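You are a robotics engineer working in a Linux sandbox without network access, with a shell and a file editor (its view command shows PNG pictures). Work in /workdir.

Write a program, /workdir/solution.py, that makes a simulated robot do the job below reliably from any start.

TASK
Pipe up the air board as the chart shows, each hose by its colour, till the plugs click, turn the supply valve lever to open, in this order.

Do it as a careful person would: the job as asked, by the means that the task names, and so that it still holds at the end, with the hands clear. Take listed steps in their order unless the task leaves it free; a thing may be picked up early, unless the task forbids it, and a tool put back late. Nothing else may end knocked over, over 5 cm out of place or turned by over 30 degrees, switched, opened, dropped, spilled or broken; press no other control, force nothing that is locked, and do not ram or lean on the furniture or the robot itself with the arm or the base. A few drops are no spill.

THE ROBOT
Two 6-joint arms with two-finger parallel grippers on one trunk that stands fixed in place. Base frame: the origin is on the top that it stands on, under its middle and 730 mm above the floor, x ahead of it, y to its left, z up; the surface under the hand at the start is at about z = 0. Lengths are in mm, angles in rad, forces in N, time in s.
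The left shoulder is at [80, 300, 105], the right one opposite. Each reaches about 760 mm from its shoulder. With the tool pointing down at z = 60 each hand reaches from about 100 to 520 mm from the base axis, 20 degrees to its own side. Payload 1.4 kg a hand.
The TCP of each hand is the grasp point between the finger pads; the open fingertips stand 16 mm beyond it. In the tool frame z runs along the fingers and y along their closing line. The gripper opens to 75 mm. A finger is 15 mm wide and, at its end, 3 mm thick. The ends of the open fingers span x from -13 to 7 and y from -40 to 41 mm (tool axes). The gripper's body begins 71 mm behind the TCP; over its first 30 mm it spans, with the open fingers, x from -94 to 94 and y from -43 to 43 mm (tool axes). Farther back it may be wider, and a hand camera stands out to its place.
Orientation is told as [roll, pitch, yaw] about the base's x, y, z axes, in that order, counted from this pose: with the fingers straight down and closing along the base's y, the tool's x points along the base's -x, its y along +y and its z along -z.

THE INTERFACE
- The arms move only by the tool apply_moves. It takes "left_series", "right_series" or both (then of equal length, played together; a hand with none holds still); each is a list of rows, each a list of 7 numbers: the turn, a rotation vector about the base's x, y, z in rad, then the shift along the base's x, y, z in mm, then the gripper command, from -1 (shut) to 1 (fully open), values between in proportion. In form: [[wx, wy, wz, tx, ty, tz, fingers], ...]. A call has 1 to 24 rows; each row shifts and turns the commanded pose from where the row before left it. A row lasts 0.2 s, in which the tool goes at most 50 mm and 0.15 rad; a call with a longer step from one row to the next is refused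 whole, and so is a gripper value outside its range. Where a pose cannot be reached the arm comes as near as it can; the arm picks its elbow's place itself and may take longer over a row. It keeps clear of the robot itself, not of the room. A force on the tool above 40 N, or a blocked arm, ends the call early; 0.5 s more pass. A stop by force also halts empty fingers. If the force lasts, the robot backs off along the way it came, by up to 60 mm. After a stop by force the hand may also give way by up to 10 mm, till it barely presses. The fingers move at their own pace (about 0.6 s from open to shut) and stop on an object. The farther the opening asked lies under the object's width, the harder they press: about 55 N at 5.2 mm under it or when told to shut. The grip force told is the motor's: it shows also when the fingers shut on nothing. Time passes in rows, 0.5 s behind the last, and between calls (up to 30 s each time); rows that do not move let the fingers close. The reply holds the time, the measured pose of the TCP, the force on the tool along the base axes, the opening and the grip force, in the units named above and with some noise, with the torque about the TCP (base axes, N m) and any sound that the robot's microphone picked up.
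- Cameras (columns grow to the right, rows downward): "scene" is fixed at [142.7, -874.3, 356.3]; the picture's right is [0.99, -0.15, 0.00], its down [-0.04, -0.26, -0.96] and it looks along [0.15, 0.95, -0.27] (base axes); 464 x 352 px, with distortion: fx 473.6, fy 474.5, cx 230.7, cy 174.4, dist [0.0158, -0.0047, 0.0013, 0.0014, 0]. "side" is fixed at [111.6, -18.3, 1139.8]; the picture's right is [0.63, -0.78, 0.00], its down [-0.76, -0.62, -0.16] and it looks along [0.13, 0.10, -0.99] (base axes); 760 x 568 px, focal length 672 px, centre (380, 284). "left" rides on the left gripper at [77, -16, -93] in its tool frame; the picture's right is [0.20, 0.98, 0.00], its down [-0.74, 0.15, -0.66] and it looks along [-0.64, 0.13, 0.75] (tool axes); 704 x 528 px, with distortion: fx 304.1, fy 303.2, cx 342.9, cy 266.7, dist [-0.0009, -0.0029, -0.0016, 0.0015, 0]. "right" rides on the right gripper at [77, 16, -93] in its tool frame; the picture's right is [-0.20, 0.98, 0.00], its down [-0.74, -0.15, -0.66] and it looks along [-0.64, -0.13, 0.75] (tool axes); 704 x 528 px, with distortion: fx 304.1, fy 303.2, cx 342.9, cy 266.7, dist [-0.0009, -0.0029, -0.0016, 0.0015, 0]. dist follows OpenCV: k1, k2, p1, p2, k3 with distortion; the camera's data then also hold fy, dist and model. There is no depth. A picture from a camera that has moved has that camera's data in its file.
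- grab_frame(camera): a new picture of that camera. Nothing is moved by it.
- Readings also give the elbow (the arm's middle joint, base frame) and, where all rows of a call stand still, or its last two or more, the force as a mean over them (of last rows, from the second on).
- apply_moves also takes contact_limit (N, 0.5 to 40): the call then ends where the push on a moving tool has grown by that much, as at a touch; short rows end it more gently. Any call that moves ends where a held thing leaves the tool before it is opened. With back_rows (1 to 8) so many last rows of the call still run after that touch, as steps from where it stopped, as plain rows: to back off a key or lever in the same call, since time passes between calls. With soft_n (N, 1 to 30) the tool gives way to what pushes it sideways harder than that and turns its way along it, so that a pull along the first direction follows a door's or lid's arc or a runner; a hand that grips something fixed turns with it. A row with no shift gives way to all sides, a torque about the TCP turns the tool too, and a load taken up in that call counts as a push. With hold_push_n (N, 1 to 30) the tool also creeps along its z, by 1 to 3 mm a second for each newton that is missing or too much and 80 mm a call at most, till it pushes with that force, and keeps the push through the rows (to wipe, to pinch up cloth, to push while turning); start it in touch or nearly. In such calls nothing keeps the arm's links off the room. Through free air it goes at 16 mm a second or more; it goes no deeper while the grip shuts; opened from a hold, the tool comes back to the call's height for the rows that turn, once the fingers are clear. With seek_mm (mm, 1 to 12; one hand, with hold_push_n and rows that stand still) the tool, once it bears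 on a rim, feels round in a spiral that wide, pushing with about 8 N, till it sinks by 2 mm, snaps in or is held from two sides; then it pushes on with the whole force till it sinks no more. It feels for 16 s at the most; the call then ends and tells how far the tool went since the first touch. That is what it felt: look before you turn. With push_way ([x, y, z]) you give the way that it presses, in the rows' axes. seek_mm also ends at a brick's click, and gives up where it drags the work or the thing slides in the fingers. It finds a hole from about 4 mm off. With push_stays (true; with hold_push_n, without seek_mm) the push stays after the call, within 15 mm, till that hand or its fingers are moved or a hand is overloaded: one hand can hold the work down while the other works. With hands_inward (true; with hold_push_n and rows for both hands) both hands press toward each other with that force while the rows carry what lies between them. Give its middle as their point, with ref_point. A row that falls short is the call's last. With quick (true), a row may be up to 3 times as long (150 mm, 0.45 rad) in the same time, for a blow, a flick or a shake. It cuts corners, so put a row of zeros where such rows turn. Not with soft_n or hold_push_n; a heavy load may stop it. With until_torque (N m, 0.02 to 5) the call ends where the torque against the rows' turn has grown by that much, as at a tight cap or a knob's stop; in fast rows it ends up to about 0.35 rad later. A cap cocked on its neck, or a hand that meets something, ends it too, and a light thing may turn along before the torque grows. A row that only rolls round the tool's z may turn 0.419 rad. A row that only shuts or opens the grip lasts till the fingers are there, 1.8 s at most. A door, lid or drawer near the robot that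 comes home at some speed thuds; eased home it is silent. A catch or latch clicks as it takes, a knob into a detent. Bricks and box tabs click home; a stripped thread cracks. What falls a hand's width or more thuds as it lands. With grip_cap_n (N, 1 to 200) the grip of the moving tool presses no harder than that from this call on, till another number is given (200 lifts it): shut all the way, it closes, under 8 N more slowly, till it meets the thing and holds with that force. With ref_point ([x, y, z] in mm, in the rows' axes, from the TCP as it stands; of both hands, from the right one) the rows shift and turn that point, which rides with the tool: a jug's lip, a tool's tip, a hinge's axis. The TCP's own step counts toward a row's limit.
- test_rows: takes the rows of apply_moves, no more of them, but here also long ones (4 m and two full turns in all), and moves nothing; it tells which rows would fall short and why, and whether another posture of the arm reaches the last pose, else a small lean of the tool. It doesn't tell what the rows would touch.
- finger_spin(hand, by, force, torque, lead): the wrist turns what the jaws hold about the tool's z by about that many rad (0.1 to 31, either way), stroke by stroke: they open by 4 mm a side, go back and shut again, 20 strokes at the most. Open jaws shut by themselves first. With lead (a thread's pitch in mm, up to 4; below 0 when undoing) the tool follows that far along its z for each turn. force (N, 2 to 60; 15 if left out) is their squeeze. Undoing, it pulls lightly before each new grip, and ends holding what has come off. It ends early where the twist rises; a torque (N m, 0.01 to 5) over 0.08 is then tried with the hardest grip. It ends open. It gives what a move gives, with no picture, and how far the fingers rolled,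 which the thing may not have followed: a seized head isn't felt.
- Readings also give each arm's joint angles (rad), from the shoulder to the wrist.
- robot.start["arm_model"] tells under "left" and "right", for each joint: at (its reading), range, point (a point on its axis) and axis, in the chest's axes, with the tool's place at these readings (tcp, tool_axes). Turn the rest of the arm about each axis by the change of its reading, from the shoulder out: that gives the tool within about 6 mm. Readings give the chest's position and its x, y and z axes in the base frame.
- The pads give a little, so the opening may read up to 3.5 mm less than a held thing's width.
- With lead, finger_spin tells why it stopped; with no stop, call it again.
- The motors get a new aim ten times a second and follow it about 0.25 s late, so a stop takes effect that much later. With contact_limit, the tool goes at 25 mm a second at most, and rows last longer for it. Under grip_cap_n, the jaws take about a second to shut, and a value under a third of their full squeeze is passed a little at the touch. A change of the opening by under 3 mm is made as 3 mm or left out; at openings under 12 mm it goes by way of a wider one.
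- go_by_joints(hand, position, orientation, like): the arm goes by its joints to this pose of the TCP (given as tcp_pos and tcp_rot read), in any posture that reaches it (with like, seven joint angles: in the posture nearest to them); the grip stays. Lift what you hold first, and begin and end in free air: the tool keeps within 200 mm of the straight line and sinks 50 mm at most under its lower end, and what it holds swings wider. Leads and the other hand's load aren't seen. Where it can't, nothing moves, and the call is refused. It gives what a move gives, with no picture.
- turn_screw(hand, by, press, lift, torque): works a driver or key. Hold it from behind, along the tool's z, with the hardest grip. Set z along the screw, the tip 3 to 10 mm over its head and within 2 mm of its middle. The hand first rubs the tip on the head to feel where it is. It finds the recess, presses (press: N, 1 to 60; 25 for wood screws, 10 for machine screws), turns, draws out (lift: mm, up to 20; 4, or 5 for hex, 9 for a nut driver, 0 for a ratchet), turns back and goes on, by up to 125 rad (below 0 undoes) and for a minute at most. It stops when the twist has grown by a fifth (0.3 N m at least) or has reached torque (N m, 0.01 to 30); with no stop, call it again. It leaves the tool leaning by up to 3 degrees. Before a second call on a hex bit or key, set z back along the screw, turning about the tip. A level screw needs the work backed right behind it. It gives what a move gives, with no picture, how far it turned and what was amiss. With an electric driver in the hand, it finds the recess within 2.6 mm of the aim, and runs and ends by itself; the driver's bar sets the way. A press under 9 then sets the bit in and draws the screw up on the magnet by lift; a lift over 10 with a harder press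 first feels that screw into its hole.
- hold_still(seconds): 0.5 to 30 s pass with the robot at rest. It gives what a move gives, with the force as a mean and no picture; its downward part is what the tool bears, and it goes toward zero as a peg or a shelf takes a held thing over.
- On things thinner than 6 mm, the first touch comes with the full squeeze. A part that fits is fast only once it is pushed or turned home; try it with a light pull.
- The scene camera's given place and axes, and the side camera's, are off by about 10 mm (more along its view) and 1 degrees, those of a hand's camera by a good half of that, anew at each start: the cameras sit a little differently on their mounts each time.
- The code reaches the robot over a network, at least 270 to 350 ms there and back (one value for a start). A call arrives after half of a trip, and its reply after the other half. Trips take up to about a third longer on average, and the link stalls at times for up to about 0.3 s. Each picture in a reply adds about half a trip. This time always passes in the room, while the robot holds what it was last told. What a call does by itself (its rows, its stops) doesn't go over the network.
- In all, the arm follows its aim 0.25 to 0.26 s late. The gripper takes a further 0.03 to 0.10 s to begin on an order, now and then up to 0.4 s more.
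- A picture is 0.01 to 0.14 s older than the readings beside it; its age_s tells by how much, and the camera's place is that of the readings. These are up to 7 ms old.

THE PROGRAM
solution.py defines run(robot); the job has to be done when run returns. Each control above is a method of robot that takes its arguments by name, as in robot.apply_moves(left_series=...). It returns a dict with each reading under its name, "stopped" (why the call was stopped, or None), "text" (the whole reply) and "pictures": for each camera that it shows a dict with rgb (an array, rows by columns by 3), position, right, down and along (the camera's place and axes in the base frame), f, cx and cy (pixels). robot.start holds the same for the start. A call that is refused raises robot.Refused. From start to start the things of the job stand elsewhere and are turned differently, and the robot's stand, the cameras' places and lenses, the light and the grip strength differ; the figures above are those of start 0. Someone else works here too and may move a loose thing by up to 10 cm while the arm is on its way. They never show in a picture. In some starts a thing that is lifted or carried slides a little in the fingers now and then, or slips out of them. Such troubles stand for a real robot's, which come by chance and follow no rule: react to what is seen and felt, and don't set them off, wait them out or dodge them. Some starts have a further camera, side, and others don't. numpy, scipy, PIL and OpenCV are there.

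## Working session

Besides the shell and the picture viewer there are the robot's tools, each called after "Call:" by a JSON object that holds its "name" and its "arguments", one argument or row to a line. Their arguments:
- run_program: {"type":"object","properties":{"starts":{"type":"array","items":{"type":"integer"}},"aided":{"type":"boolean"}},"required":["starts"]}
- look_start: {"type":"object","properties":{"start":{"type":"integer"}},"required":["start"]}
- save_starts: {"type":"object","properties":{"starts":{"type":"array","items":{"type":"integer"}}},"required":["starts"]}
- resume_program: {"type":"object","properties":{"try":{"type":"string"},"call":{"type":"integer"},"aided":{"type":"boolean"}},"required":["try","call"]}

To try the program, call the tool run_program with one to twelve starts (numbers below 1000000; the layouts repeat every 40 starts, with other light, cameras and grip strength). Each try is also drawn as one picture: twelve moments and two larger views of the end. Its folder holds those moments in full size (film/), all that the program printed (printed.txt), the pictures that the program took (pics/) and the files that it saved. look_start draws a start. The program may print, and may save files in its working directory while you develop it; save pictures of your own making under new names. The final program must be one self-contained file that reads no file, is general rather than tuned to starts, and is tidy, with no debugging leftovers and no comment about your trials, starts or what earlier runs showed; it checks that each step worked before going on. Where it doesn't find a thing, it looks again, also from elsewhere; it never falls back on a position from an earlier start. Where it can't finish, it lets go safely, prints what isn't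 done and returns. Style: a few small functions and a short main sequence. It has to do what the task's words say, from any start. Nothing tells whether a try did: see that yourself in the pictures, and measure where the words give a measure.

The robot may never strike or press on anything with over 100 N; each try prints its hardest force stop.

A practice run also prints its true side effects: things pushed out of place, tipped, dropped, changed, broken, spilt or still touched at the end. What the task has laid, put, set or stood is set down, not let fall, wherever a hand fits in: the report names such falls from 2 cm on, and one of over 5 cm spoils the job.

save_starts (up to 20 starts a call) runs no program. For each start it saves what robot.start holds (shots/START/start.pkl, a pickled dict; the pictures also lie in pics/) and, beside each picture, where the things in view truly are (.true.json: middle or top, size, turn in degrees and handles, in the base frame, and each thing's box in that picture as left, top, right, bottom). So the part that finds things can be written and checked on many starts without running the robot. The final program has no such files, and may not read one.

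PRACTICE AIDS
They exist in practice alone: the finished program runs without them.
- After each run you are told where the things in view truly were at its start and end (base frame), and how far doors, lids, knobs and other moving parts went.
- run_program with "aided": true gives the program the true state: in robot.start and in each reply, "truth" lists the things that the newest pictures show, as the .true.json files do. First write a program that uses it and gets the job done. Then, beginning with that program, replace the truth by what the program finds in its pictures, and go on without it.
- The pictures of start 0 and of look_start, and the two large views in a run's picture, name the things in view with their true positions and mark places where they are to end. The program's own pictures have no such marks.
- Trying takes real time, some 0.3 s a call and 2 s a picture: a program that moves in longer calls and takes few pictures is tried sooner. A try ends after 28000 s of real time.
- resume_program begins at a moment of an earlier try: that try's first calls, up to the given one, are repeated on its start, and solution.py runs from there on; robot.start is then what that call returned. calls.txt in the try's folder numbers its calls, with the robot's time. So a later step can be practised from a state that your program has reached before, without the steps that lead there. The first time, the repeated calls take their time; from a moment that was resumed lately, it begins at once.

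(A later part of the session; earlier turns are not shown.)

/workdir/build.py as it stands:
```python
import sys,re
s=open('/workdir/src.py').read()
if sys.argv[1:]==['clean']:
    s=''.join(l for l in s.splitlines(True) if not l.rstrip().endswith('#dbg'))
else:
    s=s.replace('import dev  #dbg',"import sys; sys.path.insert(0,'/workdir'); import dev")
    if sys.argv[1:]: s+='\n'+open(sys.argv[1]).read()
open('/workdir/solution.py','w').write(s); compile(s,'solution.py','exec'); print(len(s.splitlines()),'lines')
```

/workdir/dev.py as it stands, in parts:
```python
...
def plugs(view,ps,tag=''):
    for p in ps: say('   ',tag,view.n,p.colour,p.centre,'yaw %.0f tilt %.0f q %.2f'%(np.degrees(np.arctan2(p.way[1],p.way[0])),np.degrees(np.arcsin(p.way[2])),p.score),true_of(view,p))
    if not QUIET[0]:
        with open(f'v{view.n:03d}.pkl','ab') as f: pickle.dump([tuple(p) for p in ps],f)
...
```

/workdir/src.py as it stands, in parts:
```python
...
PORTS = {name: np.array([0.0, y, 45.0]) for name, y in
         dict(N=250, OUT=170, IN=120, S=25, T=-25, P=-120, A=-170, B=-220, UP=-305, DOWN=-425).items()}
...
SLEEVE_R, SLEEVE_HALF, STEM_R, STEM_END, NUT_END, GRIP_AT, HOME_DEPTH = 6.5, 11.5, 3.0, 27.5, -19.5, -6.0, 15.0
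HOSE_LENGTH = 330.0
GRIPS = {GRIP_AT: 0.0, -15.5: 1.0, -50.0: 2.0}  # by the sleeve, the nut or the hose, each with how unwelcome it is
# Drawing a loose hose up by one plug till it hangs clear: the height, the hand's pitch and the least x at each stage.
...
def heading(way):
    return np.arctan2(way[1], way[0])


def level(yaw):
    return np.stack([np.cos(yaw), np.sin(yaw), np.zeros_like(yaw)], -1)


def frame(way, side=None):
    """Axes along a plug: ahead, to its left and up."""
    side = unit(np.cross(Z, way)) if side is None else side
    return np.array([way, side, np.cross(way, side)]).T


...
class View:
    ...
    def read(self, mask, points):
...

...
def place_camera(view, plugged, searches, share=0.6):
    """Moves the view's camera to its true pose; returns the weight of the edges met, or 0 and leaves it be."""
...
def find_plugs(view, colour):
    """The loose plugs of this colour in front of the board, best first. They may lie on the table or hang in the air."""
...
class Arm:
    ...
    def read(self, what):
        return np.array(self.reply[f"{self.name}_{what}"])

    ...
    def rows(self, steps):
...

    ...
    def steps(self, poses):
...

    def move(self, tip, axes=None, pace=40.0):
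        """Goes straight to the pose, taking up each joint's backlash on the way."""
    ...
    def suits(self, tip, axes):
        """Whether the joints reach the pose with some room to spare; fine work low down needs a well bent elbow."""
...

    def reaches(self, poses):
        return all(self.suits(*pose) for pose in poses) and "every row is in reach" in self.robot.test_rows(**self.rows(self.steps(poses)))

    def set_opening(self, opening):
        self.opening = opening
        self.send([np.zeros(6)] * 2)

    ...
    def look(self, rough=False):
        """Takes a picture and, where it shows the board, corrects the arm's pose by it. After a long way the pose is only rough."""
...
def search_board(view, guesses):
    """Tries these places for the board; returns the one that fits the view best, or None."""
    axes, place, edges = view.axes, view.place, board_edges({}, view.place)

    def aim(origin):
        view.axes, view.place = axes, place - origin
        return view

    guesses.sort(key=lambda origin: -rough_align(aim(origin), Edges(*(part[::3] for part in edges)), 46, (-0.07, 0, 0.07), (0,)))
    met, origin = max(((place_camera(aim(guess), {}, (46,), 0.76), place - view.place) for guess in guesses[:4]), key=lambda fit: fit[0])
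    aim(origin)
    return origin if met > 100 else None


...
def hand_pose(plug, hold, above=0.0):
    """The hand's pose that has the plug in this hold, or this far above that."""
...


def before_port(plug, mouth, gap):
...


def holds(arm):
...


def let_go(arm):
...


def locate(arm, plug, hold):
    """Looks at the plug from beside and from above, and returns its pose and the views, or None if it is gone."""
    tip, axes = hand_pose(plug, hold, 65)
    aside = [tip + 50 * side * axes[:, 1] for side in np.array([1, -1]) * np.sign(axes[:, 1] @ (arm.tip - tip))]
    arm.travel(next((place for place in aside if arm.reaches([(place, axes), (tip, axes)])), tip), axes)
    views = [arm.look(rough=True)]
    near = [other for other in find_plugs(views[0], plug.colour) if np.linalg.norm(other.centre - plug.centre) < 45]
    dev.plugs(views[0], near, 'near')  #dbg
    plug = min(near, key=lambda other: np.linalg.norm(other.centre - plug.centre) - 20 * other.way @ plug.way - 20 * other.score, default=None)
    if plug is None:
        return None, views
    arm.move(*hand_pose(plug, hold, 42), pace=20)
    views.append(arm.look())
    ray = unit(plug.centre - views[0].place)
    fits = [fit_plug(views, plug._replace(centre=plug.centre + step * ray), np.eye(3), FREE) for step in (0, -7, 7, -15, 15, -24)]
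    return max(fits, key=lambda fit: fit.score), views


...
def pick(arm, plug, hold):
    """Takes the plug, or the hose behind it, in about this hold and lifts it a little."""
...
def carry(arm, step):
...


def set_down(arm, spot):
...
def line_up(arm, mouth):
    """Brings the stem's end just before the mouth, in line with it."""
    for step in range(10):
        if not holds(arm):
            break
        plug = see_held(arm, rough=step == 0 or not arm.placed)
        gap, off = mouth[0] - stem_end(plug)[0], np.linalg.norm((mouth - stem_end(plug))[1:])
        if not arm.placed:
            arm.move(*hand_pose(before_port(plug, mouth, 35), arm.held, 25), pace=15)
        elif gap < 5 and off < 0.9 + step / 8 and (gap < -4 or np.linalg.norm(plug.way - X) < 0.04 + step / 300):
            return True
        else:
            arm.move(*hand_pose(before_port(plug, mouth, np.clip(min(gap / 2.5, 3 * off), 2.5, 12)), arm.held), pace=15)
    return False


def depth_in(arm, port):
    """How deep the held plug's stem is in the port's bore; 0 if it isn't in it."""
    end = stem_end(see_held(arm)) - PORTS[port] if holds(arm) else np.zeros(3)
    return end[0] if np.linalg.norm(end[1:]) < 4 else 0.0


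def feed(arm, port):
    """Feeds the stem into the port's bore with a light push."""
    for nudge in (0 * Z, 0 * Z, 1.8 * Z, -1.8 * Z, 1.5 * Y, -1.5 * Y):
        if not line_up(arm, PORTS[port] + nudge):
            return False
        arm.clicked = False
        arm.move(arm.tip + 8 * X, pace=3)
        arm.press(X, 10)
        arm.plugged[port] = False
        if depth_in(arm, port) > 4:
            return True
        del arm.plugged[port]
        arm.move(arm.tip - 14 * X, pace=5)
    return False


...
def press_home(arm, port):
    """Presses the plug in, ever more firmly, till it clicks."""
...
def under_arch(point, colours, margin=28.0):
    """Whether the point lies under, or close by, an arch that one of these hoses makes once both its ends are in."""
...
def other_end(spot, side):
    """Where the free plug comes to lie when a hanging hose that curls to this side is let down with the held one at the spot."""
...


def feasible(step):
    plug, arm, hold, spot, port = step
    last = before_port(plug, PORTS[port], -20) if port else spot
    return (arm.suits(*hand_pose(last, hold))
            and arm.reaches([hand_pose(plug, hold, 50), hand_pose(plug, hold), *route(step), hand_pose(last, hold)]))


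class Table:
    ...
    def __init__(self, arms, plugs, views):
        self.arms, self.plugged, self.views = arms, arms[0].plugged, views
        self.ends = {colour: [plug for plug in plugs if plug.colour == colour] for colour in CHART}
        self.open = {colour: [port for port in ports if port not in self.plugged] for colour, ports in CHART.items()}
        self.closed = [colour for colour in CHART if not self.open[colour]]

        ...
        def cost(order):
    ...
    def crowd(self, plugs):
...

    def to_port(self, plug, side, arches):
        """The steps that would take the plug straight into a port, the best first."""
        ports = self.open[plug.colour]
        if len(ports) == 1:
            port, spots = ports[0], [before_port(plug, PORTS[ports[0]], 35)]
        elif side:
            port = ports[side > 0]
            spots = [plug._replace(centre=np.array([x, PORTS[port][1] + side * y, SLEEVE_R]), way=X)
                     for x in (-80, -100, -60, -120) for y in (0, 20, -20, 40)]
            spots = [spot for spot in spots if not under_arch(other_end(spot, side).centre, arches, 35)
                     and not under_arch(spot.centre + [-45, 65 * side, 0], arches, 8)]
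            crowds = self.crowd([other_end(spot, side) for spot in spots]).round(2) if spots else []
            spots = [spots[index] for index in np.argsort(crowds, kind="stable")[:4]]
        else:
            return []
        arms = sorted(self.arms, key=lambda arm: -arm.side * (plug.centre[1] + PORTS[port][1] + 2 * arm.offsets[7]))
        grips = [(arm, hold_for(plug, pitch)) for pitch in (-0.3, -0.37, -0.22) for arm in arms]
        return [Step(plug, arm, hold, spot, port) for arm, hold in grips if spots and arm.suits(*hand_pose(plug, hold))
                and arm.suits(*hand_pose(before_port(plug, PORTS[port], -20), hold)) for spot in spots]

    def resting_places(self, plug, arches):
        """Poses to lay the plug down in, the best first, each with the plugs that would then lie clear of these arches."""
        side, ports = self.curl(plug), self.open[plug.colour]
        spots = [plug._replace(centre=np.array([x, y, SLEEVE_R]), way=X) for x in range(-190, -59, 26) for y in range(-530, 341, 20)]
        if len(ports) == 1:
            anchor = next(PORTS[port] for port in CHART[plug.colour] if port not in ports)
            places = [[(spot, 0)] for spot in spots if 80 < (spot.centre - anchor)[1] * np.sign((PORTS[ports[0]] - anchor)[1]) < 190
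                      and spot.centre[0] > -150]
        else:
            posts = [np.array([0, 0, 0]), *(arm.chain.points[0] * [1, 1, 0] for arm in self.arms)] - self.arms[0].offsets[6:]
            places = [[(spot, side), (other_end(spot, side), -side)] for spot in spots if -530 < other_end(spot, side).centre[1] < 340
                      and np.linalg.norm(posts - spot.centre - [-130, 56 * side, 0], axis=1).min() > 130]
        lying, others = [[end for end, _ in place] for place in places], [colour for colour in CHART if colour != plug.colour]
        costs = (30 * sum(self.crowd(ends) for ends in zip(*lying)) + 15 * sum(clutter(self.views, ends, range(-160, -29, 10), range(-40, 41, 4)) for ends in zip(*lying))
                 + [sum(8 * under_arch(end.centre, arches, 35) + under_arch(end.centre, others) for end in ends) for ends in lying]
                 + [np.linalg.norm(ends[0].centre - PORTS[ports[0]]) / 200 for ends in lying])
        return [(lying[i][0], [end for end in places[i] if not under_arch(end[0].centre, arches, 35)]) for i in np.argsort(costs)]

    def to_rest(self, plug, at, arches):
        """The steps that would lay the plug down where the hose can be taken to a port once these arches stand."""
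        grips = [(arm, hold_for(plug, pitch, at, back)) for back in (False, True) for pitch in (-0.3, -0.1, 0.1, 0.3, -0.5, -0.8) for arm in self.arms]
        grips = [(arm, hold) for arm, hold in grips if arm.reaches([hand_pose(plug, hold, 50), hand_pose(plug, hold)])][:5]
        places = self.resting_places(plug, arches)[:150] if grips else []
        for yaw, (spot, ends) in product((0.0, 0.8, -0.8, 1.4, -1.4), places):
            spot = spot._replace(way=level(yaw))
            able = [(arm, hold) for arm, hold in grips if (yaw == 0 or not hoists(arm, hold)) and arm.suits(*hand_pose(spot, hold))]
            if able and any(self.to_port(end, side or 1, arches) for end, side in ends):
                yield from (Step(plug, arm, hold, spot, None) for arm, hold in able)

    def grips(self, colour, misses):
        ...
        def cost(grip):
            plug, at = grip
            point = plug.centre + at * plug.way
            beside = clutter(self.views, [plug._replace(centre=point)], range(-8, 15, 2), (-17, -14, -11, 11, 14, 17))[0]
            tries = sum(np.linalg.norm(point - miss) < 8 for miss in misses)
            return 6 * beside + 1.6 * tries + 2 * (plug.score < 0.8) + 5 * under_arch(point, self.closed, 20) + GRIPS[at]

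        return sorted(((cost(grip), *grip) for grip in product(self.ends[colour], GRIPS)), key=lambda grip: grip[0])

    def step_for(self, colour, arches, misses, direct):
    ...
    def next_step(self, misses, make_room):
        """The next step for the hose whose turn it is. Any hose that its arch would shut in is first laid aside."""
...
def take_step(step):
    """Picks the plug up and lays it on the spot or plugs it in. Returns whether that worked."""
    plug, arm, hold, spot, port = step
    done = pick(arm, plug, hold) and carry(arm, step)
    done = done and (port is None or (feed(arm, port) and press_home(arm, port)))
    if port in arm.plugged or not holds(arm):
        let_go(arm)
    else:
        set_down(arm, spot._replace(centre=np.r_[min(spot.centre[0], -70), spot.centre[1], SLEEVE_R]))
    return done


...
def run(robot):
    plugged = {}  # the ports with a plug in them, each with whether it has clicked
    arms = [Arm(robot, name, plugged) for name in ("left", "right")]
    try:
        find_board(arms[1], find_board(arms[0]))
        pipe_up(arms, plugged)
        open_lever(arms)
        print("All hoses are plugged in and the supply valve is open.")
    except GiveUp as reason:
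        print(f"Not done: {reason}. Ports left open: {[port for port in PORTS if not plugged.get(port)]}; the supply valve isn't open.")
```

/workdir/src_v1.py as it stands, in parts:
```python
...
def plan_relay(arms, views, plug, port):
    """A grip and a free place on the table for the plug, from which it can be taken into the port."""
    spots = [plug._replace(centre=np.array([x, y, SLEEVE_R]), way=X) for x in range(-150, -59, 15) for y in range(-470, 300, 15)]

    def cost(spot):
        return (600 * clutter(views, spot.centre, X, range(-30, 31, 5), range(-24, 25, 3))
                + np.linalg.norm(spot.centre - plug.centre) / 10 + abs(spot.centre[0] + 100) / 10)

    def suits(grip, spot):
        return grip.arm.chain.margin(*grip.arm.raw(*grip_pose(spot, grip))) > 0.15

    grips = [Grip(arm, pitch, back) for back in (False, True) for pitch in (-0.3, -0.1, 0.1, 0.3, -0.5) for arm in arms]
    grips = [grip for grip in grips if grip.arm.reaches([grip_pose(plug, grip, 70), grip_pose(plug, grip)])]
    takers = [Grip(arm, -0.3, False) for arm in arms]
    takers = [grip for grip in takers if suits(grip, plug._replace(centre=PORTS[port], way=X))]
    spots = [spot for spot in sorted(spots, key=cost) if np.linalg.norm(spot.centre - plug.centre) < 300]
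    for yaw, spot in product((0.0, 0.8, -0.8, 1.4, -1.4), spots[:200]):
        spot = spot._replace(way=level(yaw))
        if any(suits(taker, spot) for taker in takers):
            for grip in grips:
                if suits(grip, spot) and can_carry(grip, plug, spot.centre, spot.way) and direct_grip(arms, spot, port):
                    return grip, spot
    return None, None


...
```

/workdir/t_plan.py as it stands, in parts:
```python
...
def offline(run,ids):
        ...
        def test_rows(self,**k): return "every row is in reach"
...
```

```bash
cd /workdir && python - <<'E'
s=open('src.py').read()
def rep(a,b,n=1):
    global s
    assert s.count(a)==n,(a,s.count(a)); s=s.replace(a,b)
rep("place_camera(aim(guess), {}, (46,), 0.76)","place_camera(aim(guess), {}, (46, 14), 0.76)")
rep("GRIPS = {GRIP_AT: 0.0, -15.5: 1.0, -50.0: 2.0}","GRIPS = {GRIP_AT: 0.0, -15.5: 1.0, -50.0: 2.0, -80.0: 2.5}")
# locate
rep('''def locate(arm, plug, hold):
''','''def find_again(view, plug):
    near = [other for other in find_plugs(view, plug.colour) if np.linalg.norm(other.centre - plug.centre) < 45]
    dev.plugs(view, near, 'near')  #dbg
    return min(near, key=lambda other: np.linalg.norm(other.centre - plug.centre) - 20 * other.way @ plug.way - 20 * other.score, default=None)


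def locate(arm, plug, hold):
''')
rep('''    near = [other for other in find_plugs(views[0], plug.colour) if np.linalg.norm(other.centre - plug.centre) < 45]
    dev.plugs(views[0], near, 'near')  #dbg
    plug = min(near, key=lambda other: np.linalg.norm(other.centre - plug.centre) - 20 * other.way @ plug.way - 20 * other.score, default=None)
    if plug is None:
        return None, views
    arm.move(*hand_pose(plug, hold, 42), pace=20)
    views.append(arm.look())
''','''    seen = find_again(views[0], plug)
    arm.move(*hand_pose(seen or plug, hold, 42 if seen else 60), pace=20)
    views.append(arm.look(rough=not arm.placed))
    if not seen or views[1].placed > views[0].placed:
        views = views[1:]
    plug = find_again(views[0], seen or plug) if len(views) == 1 else seen
    if plug is None:
        return None, views
''')
# line_up, depth, feed
rep('''        if not arm.placed:
            arm.move(*hand_pose(before_port(plug, mouth, 35), arm.held, 25), pace=15)
        elif gap < 5 and off < 0.9 + step / 8 and (gap < -4 or np.linalg.norm(plug.way - X) < 0.04 + step / 300):
            return True
''','''        if gap < -5 and off < 7:
            return True
        if not arm.placed:
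            arm.move(*hand_pose(before_port(plug, mouth, 35), arm.held, 25), pace=15)
        elif gap < 5 and off < 0.9 + step / 8 and np.linalg.norm(plug.way - X) < 0.04 + step / 300:
            return True
''')
rep("return end[0] if np.linalg.norm(end[1:]) < 4 else 0.0","return end[0] if np.linalg.norm(end[1:]) < 7 else 0.0")
rep("        if depth_in(arm, port) > 4:\n            return True\n        del arm.plugged[port]\n        arm.move(arm.tip - 14 * X, pace=5)\n",
"""        if depth_in(arm, port) > 5:
            return True
        back = arm.tip - 14 * X
        arm.move(back, pace=5)
        if arm.tip[0] > back[0] + 10:  # the bore holds it fast
            arm.move(arm.tip + 12 * X, pace=5)
            return True
        del arm.plugged[port]
""")
# planner
rep('''def feasible(step):''','''def free_end(spot, port, side):
    """Where that free plug comes to lie once the held one has gone on from the spot into the port."""
    ahead, aside = spot.centre[0] + 80, side * (spot.centre[1] - PORTS[port][1])
    return spot._replace(centre=np.array([-80 + 0.6 * ahead - 0.65 * aside, PORTS[port][1] + side * (141 + 0.42 * aside), SLEEVE_R]),
                         way=level(side * (0.57 + 0.008 * aside)))


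def feasible(step):''')
rep('''            spots = [spot for spot in spots if not under_arch(other_end(spot, side).centre, arches, 35)
                     and not under_arch(spot.centre + [-45, 65 * side, 0], arches, 8)]
            crowds = self.crowd([other_end(spot, side) for spot in spots]).round(2) if spots else []
''','''            spots = [spot for spot in spots if not any(under_arch(end.centre, arches, 35) for end in (other_end(spot, side), free_end(spot, port, side)))
                     and not under_arch(spot.centre + [-45, 65 * side, 0], arches, 8)]
            crowds = self.crowd([free_end(spot, port, side) for spot in spots]).round(2) if spots else []
''')
rep('''    def to_port(self, plug, side, arches):''','''    def hemmed_in(self, end):
        """How many other hoses' plugs this plug, or the hose behind it, would lie close beside."""
        offsets = [(other.centre - end.centre) @ frame(end.way) for other in self.plugs if other.colour != end.colour]
        return sum(-170 < ahead < 50 and abs(aside) < 26 for ahead, aside, _ in offsets)

    def follow(self, plug, at):
        """A stand-in for the plug, with its axis on the hose this far behind it."""
        point, yaw, bends = plug.centre + max(at, NUT_END) * plug.way, heading(plug.way), np.linspace(-0.3, 0.3, 13)
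        for _ in range(round((NUT_END - at) / 10)):
            rays = point - level(yaw + bends)[:, None] * np.arange(4, 25, 2)[:, None]
            yaw += bends[np.argmax(sum(view.read(view.masks[plug.colour], rays).sum(1) for view in self.views) - 8 * np.abs(bends))]
            point = point - 10 * level(yaw)
        return plug._replace(centre=point - at * level(yaw), way=level(yaw)) if at < NUT_END else plug

    def to_port(self, plug, side, arches):''')
rep("self.arms, self.plugged, self.views = arms, arms[0].plugged, views","self.arms, self.plugged, self.plugs, self.views = arms, arms[0].plugged, plugs, views")
rep("def resting_places(self, plug, arches):","def resting_places(self, plug, at, arches):")
rep("self.resting_places(plug, arches)","self.resting_places(plug, at, arches)")
rep("                      and spot.centre[0] > -150]","                      and spot.centre[0] > -150 and np.linalg.norm(spot.centre + (at + 32) * X - anchor) < 0.85 * (HOSE_LENGTH + at)]")
rep("sum(8 * under_arch(end.centre, arches, 35) + under_arch(end.centre, others) for end in ends)","sum(8 * under_arch(end.centre, arches, 35) + under_arch(end.centre, others) + 5 * self.hemmed_in(end) for end in ends)")
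rep("(-0.3, -0.1, 0.1, 0.3, -0.5, -0.8)","(-0.3, -0.1, 0.1, 0.3, -0.5)")
rep('''            return 6 * beside + 1.6 * tries + 2 * (plug.score < 0.8) + 5 * under_arch(point, self.closed, 20) + GRIPS[at]

        return sorted(((cost(grip), *grip) for grip in product(self.ends[colour], GRIPS)), key=lambda grip: grip[0])
''','''            overhung = 5 * under_arch(point, self.closed, 20) + 3 * under_arch(point + 28 * plug.way, self.closed, 18)
            return 6 * beside + 1.6 * tries + 2 * (plug.score < 0.8) + overhung + GRIPS[at]

        grips = [(self.follow(plug, at), at) for plug, at in product(self.ends[colour], GRIPS)]
        return sorted(((cost(grip), *grip) for grip in grips), key=lambda grip: grip[0])
''')
open('src.py','w').write(s)
E
cat t_plan.py
```

```text
import dev,src,sys,time,pickle,re,numpy as np
from src import *
dev.QUIET[0]=True
def offline(run,ids):
    n=int(run.split('start')[1])%40
    class R:
        start=pickle.load(open(f'shots/{n}/start.pkl','rb'))
        def test_rows(self,**k): return "every row is in reach"
    views=[dev.load(run,i) for i in ids]; plugged={p:True for p in views[0].plugged}
    arms=[Arm(R(),name,plugged) for name in ('left','right')]
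    Y0=float(re.search(r'board left \[\s*\S+\s+(\S+)',open(run+'/trace.txt').read())[1])
    for a in arms: a.offsets[6:8]=428,Y0; a.update()
    plugs=[]
    for p in sorted((p for v in views for p in v.plugs),key=lambda p:-p.score):
        same=[q for q in plugs if q.colour==p.colour]
        if len(same)<sum(port not in plugged for port in CHART[p.colour]) and all(np.linalg.norm(q.centre-p.centre)>25 for q in same): plugs.append(p)
    return Table(arms,plugs,views)
if __name__=='__main__':
  for s in (0,1,2,6,7):
    run=f'runs/020_start{s}'; k=8 if s==6 else 7
    T=offline(run,range(k,k+4)); t=time.time(); print(s,find_covers(T.views),'%.1f'%(time.time()-t),T.order()); t=time.time()
    st=T.next_step([],True); print('   ',st.plug.colour,st.plug.centre,st.arm.name,st.spot.centre,st.port,'%.1fs'%(time.time()-t))
```

```bash
cd /workdir && cat > t_plan2.py <<'E'
import sys,re,glob,time,numpy as np,dev,src
from t_plan import offline
def surveys(run):
    out=[];looks=[]
    for l in open(run+'/trace.txt'):
        m=re.match(r'\s+look (\d+) .*tip \[(.*)\]',l)
        if m: looks.append((int(m[1]),float(m[2].split()[2])))
        if l.strip().startswith('jobs'):
            ids=[]
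            for n,z in looks[::-1]:
                if z<110 or len(ids)>=14: break
                ids.append(n)
            out.append([ids,'']); looks=[]
        if 'NOTE STEP' in l and out: out[-1][1]=re.sub(r'\s+',' ',l[10:].split(' t=')[0]).replace('[ ','[')
    return out
if __name__=='__main__':
  for a in sys.argv[1:]:
    r,s,*k=a.split('_'); run='runs/%s_start%s'%(r.zfill(3),s)
    for i,(ids,txt) in enumerate(surveys(run)):
        if not txt or k and str(i) not in k: continue
        T=offline(run,ids); t=time.time(); st=T.next_step([],True); t=time.time()-t
        new='none' if not st else '%s %s %s %.0f %s p%.1f at%.0f -> %s %.0f'%(st.plug.colour[0],st.port or 'rest',st.plug.centre.round().astype(int),np.degrees(src.heading(st.plug.way)),st.arm.name[0],-np.arcsin(st.hold.way[2]),-(st.hold.centre@st.hold.way),st.spot.centre[:2].astype(int),np.degrees(src.heading(st.spot.way)))
        print(s,i,txt,' NEW',re.sub(r'\s+',' ',new),'%.1fs'%t)
E
python t_plan2.py 23_0_0_1_2_3_4_5_6_7 23_8_3_4_5_6 23_6_0_1_2_3_5_6
```

```text
0 0 b P [-172 -210 6] -27 r p-0.30 at-6 -> [-80 -120] ok  NEW b P [-172 -210 6] -27 r p-0.3 at-6 -> [ -80 -140] 0 0.4s
0 1 b S [-110 13 7] 31 l p-0.30 at-6 -> [-62 25] ok  NEW b S [-110 13 7] 31 l p-0.3 at-6 -> [-62 25] 0 0.2s
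0 2 g rest [-58 -155 6] 6 r p-0.30 at-6 -> [-86 -470] ok  NEW g rest [ -58 -155 6] 6 r p-0.3 at-6 -> [ -86 -470] 0 0.5s
0 3 r UP [-131 -327 6] -35 r p-0.30 at-6 -> [-80 -285] ok  NEW r UP [-131 -327 6] -35 r p-0.3 at-6 -> [ -80 -305] 0 0.4s
0 4 r A [-102 -155 6] 44 r p-0.30 at-6 -> [-62 -170] ok  NEW r A [-102 -155 6] 44 r p-0.3 at-6 -> [ -62 -170] 0 0.3s
0 5 g B [-105 -355 6] 14 r p-0.30 at-6 -> [-120 -220] FAIL  NEW g B [-105 -355 6] 14 r p-0.3 at-6 -> [ -60 -260] 0 0.4s
0 6 g DOWN [-84 -472 6] 2 r p-0.30 at-6 -> [-100 -445] ok  NEW g B [-103 -356 6] 12 r p-0.3 at-6 -> [ -60 -260] 0 0.4s
0 7 g B [-76 -286 6] 32 r p-0.30 at-6 -> [-62 -220] FAIL  NEW g rest [ -76 -285 6] 32 r p-0.3 at-80 -> [-138 -330] 0 0.5s
8 3 w N [-123 295 7] 45 l p-0.30 at-6 -> [-62 250] ok  NEW w N [-123 295 7] 45 l p-0.3 at-6 -> [-62 250] 0 0.2s
8 5 g DOWN [-75 -33 6] -10 r p-0.30 at-6 -> [-100 -445] ok  NEW g rest [-75 -33 6] -10 r p-0.3 at-6 -> [ -60 -470] 0 0.8s
6 0 g rest [-48 29 6] -12 l p-0.30 at-6 -> [-60 -270] ok  NEW g rest [-48 29 6] -12 l p-0.3 at-6 -> [-138 -210] 0 1.1s
6 1 r rest [-57 -420 6] 34 r p-0.30 at-6 -> [-60 -170] ok  NEW r rest [-112 -339 6] 35 r p-0.3 at-6 -> [-164 -210] 0 0.9s
6 2 g B [-66 -267 6] -7 r p-0.30 at-6 -> [-80 -200] FAIL  NEW g B [ -66 -267 6] -7 r p-0.3 at-6 -> [-120 -260] 0 0.3s
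6 3 g DOWN [-64 -344 6] 7 r p-0.30 at-6 -> [-80 -425] ok  NEW g B [ -67 -264 6] -5 r p-0.3 at-6 -> [-100 -260] 0 0.3s
6 5 b rest [-97 -178 7] -6 l p-0.30 at-6 -> [-60 330] FAIL  NEW b rest [ -97 -178 7] -6 l p-0.3 at-6 -> [-60 310] 0 0.5s
6 6 b S [-96 -178 6] -7 l p-0.30 at-6 -> [-80 25] ok  NEW b S [ -96 -178 6] -7 l p-0.3 at-6 -> [-80 25] 0 0.3s
```

```bash
cd /workdir && python - <<'E'
s=open('src.py').read()
def rep(a,b,n=1):
    global s
    assert s.count(a)==n,(a,s.count(a)); s=s.replace(a,b)
rep('''    done = pick(arm, plug, hold) and carry(arm, step)
    done = done and (port is None or (feed(arm, port) and press_home(arm, port)))
    if port in arm.plugged or not holds(arm):
        let_go(arm)
    else:
        set_down(arm, spot._replace(centre=np.r_[min(spot.centre[0], -70), spot.centre[1], SLEEVE_R]))
    return done
''','''    try:
        return pick(arm, plug, hold) and carry(arm, step) and (port is None or (feed(arm, port) and press_home(arm, port)))
    finally:
        if port in arm.plugged or not holds(arm):
            let_go(arm)
        else:
            set_down(arm, spot._replace(centre=np.r_[min(spot.centre[0], -70), spot.centre[1], SLEEVE_R]))
''')
rep('''    except GiveUp as reason:''','''    except (GiveUp, robot.Refused) as reason:''')
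rep('''        return all(self.suits(*pose) for pose in poses) and "every row is in reach" in self.robot.test_rows(**self.rows(self.steps(poses)))
''','''        try:
            return all(self.suits(*pose) for pose in poses) and "every row is in reach" in self.robot.test_rows(**self.rows(self.steps(poses)))
        except self.robot.Refused:
            return False
''')
open('src.py','w').write(s)
E
cat > ov.sh <<'E'
#!/bin/bash
# usage: ov.sh RUN [starts...]: steps overview; with -f only the failed ones
r=$(printf %03d $1); shift
for s in ${@:-$(ls -d runs/${r}_start* | sed 's/.*start//' | sort -n)}; do echo "== $s: $(grep NOTE runs/${r}_start$s/trace.txt | grep -v "NOTE board" | grep -v "NOTE check" | sed 's/NOTE //; s/ real [0-9]*//; s/STEP //; s/  */ /g; s/\[ /[/g; s/ p-0.30//; s/ at-6//' | sed -E '/ (rest|no) |FAIL|regrip|LEVER/!s/^(\w \w+) .*/\1/; s/ t=[0-9]+//' | paste -sd';')"; done
E
chmod +x ov.sh; python build.py
```

```text
1192 lines
```

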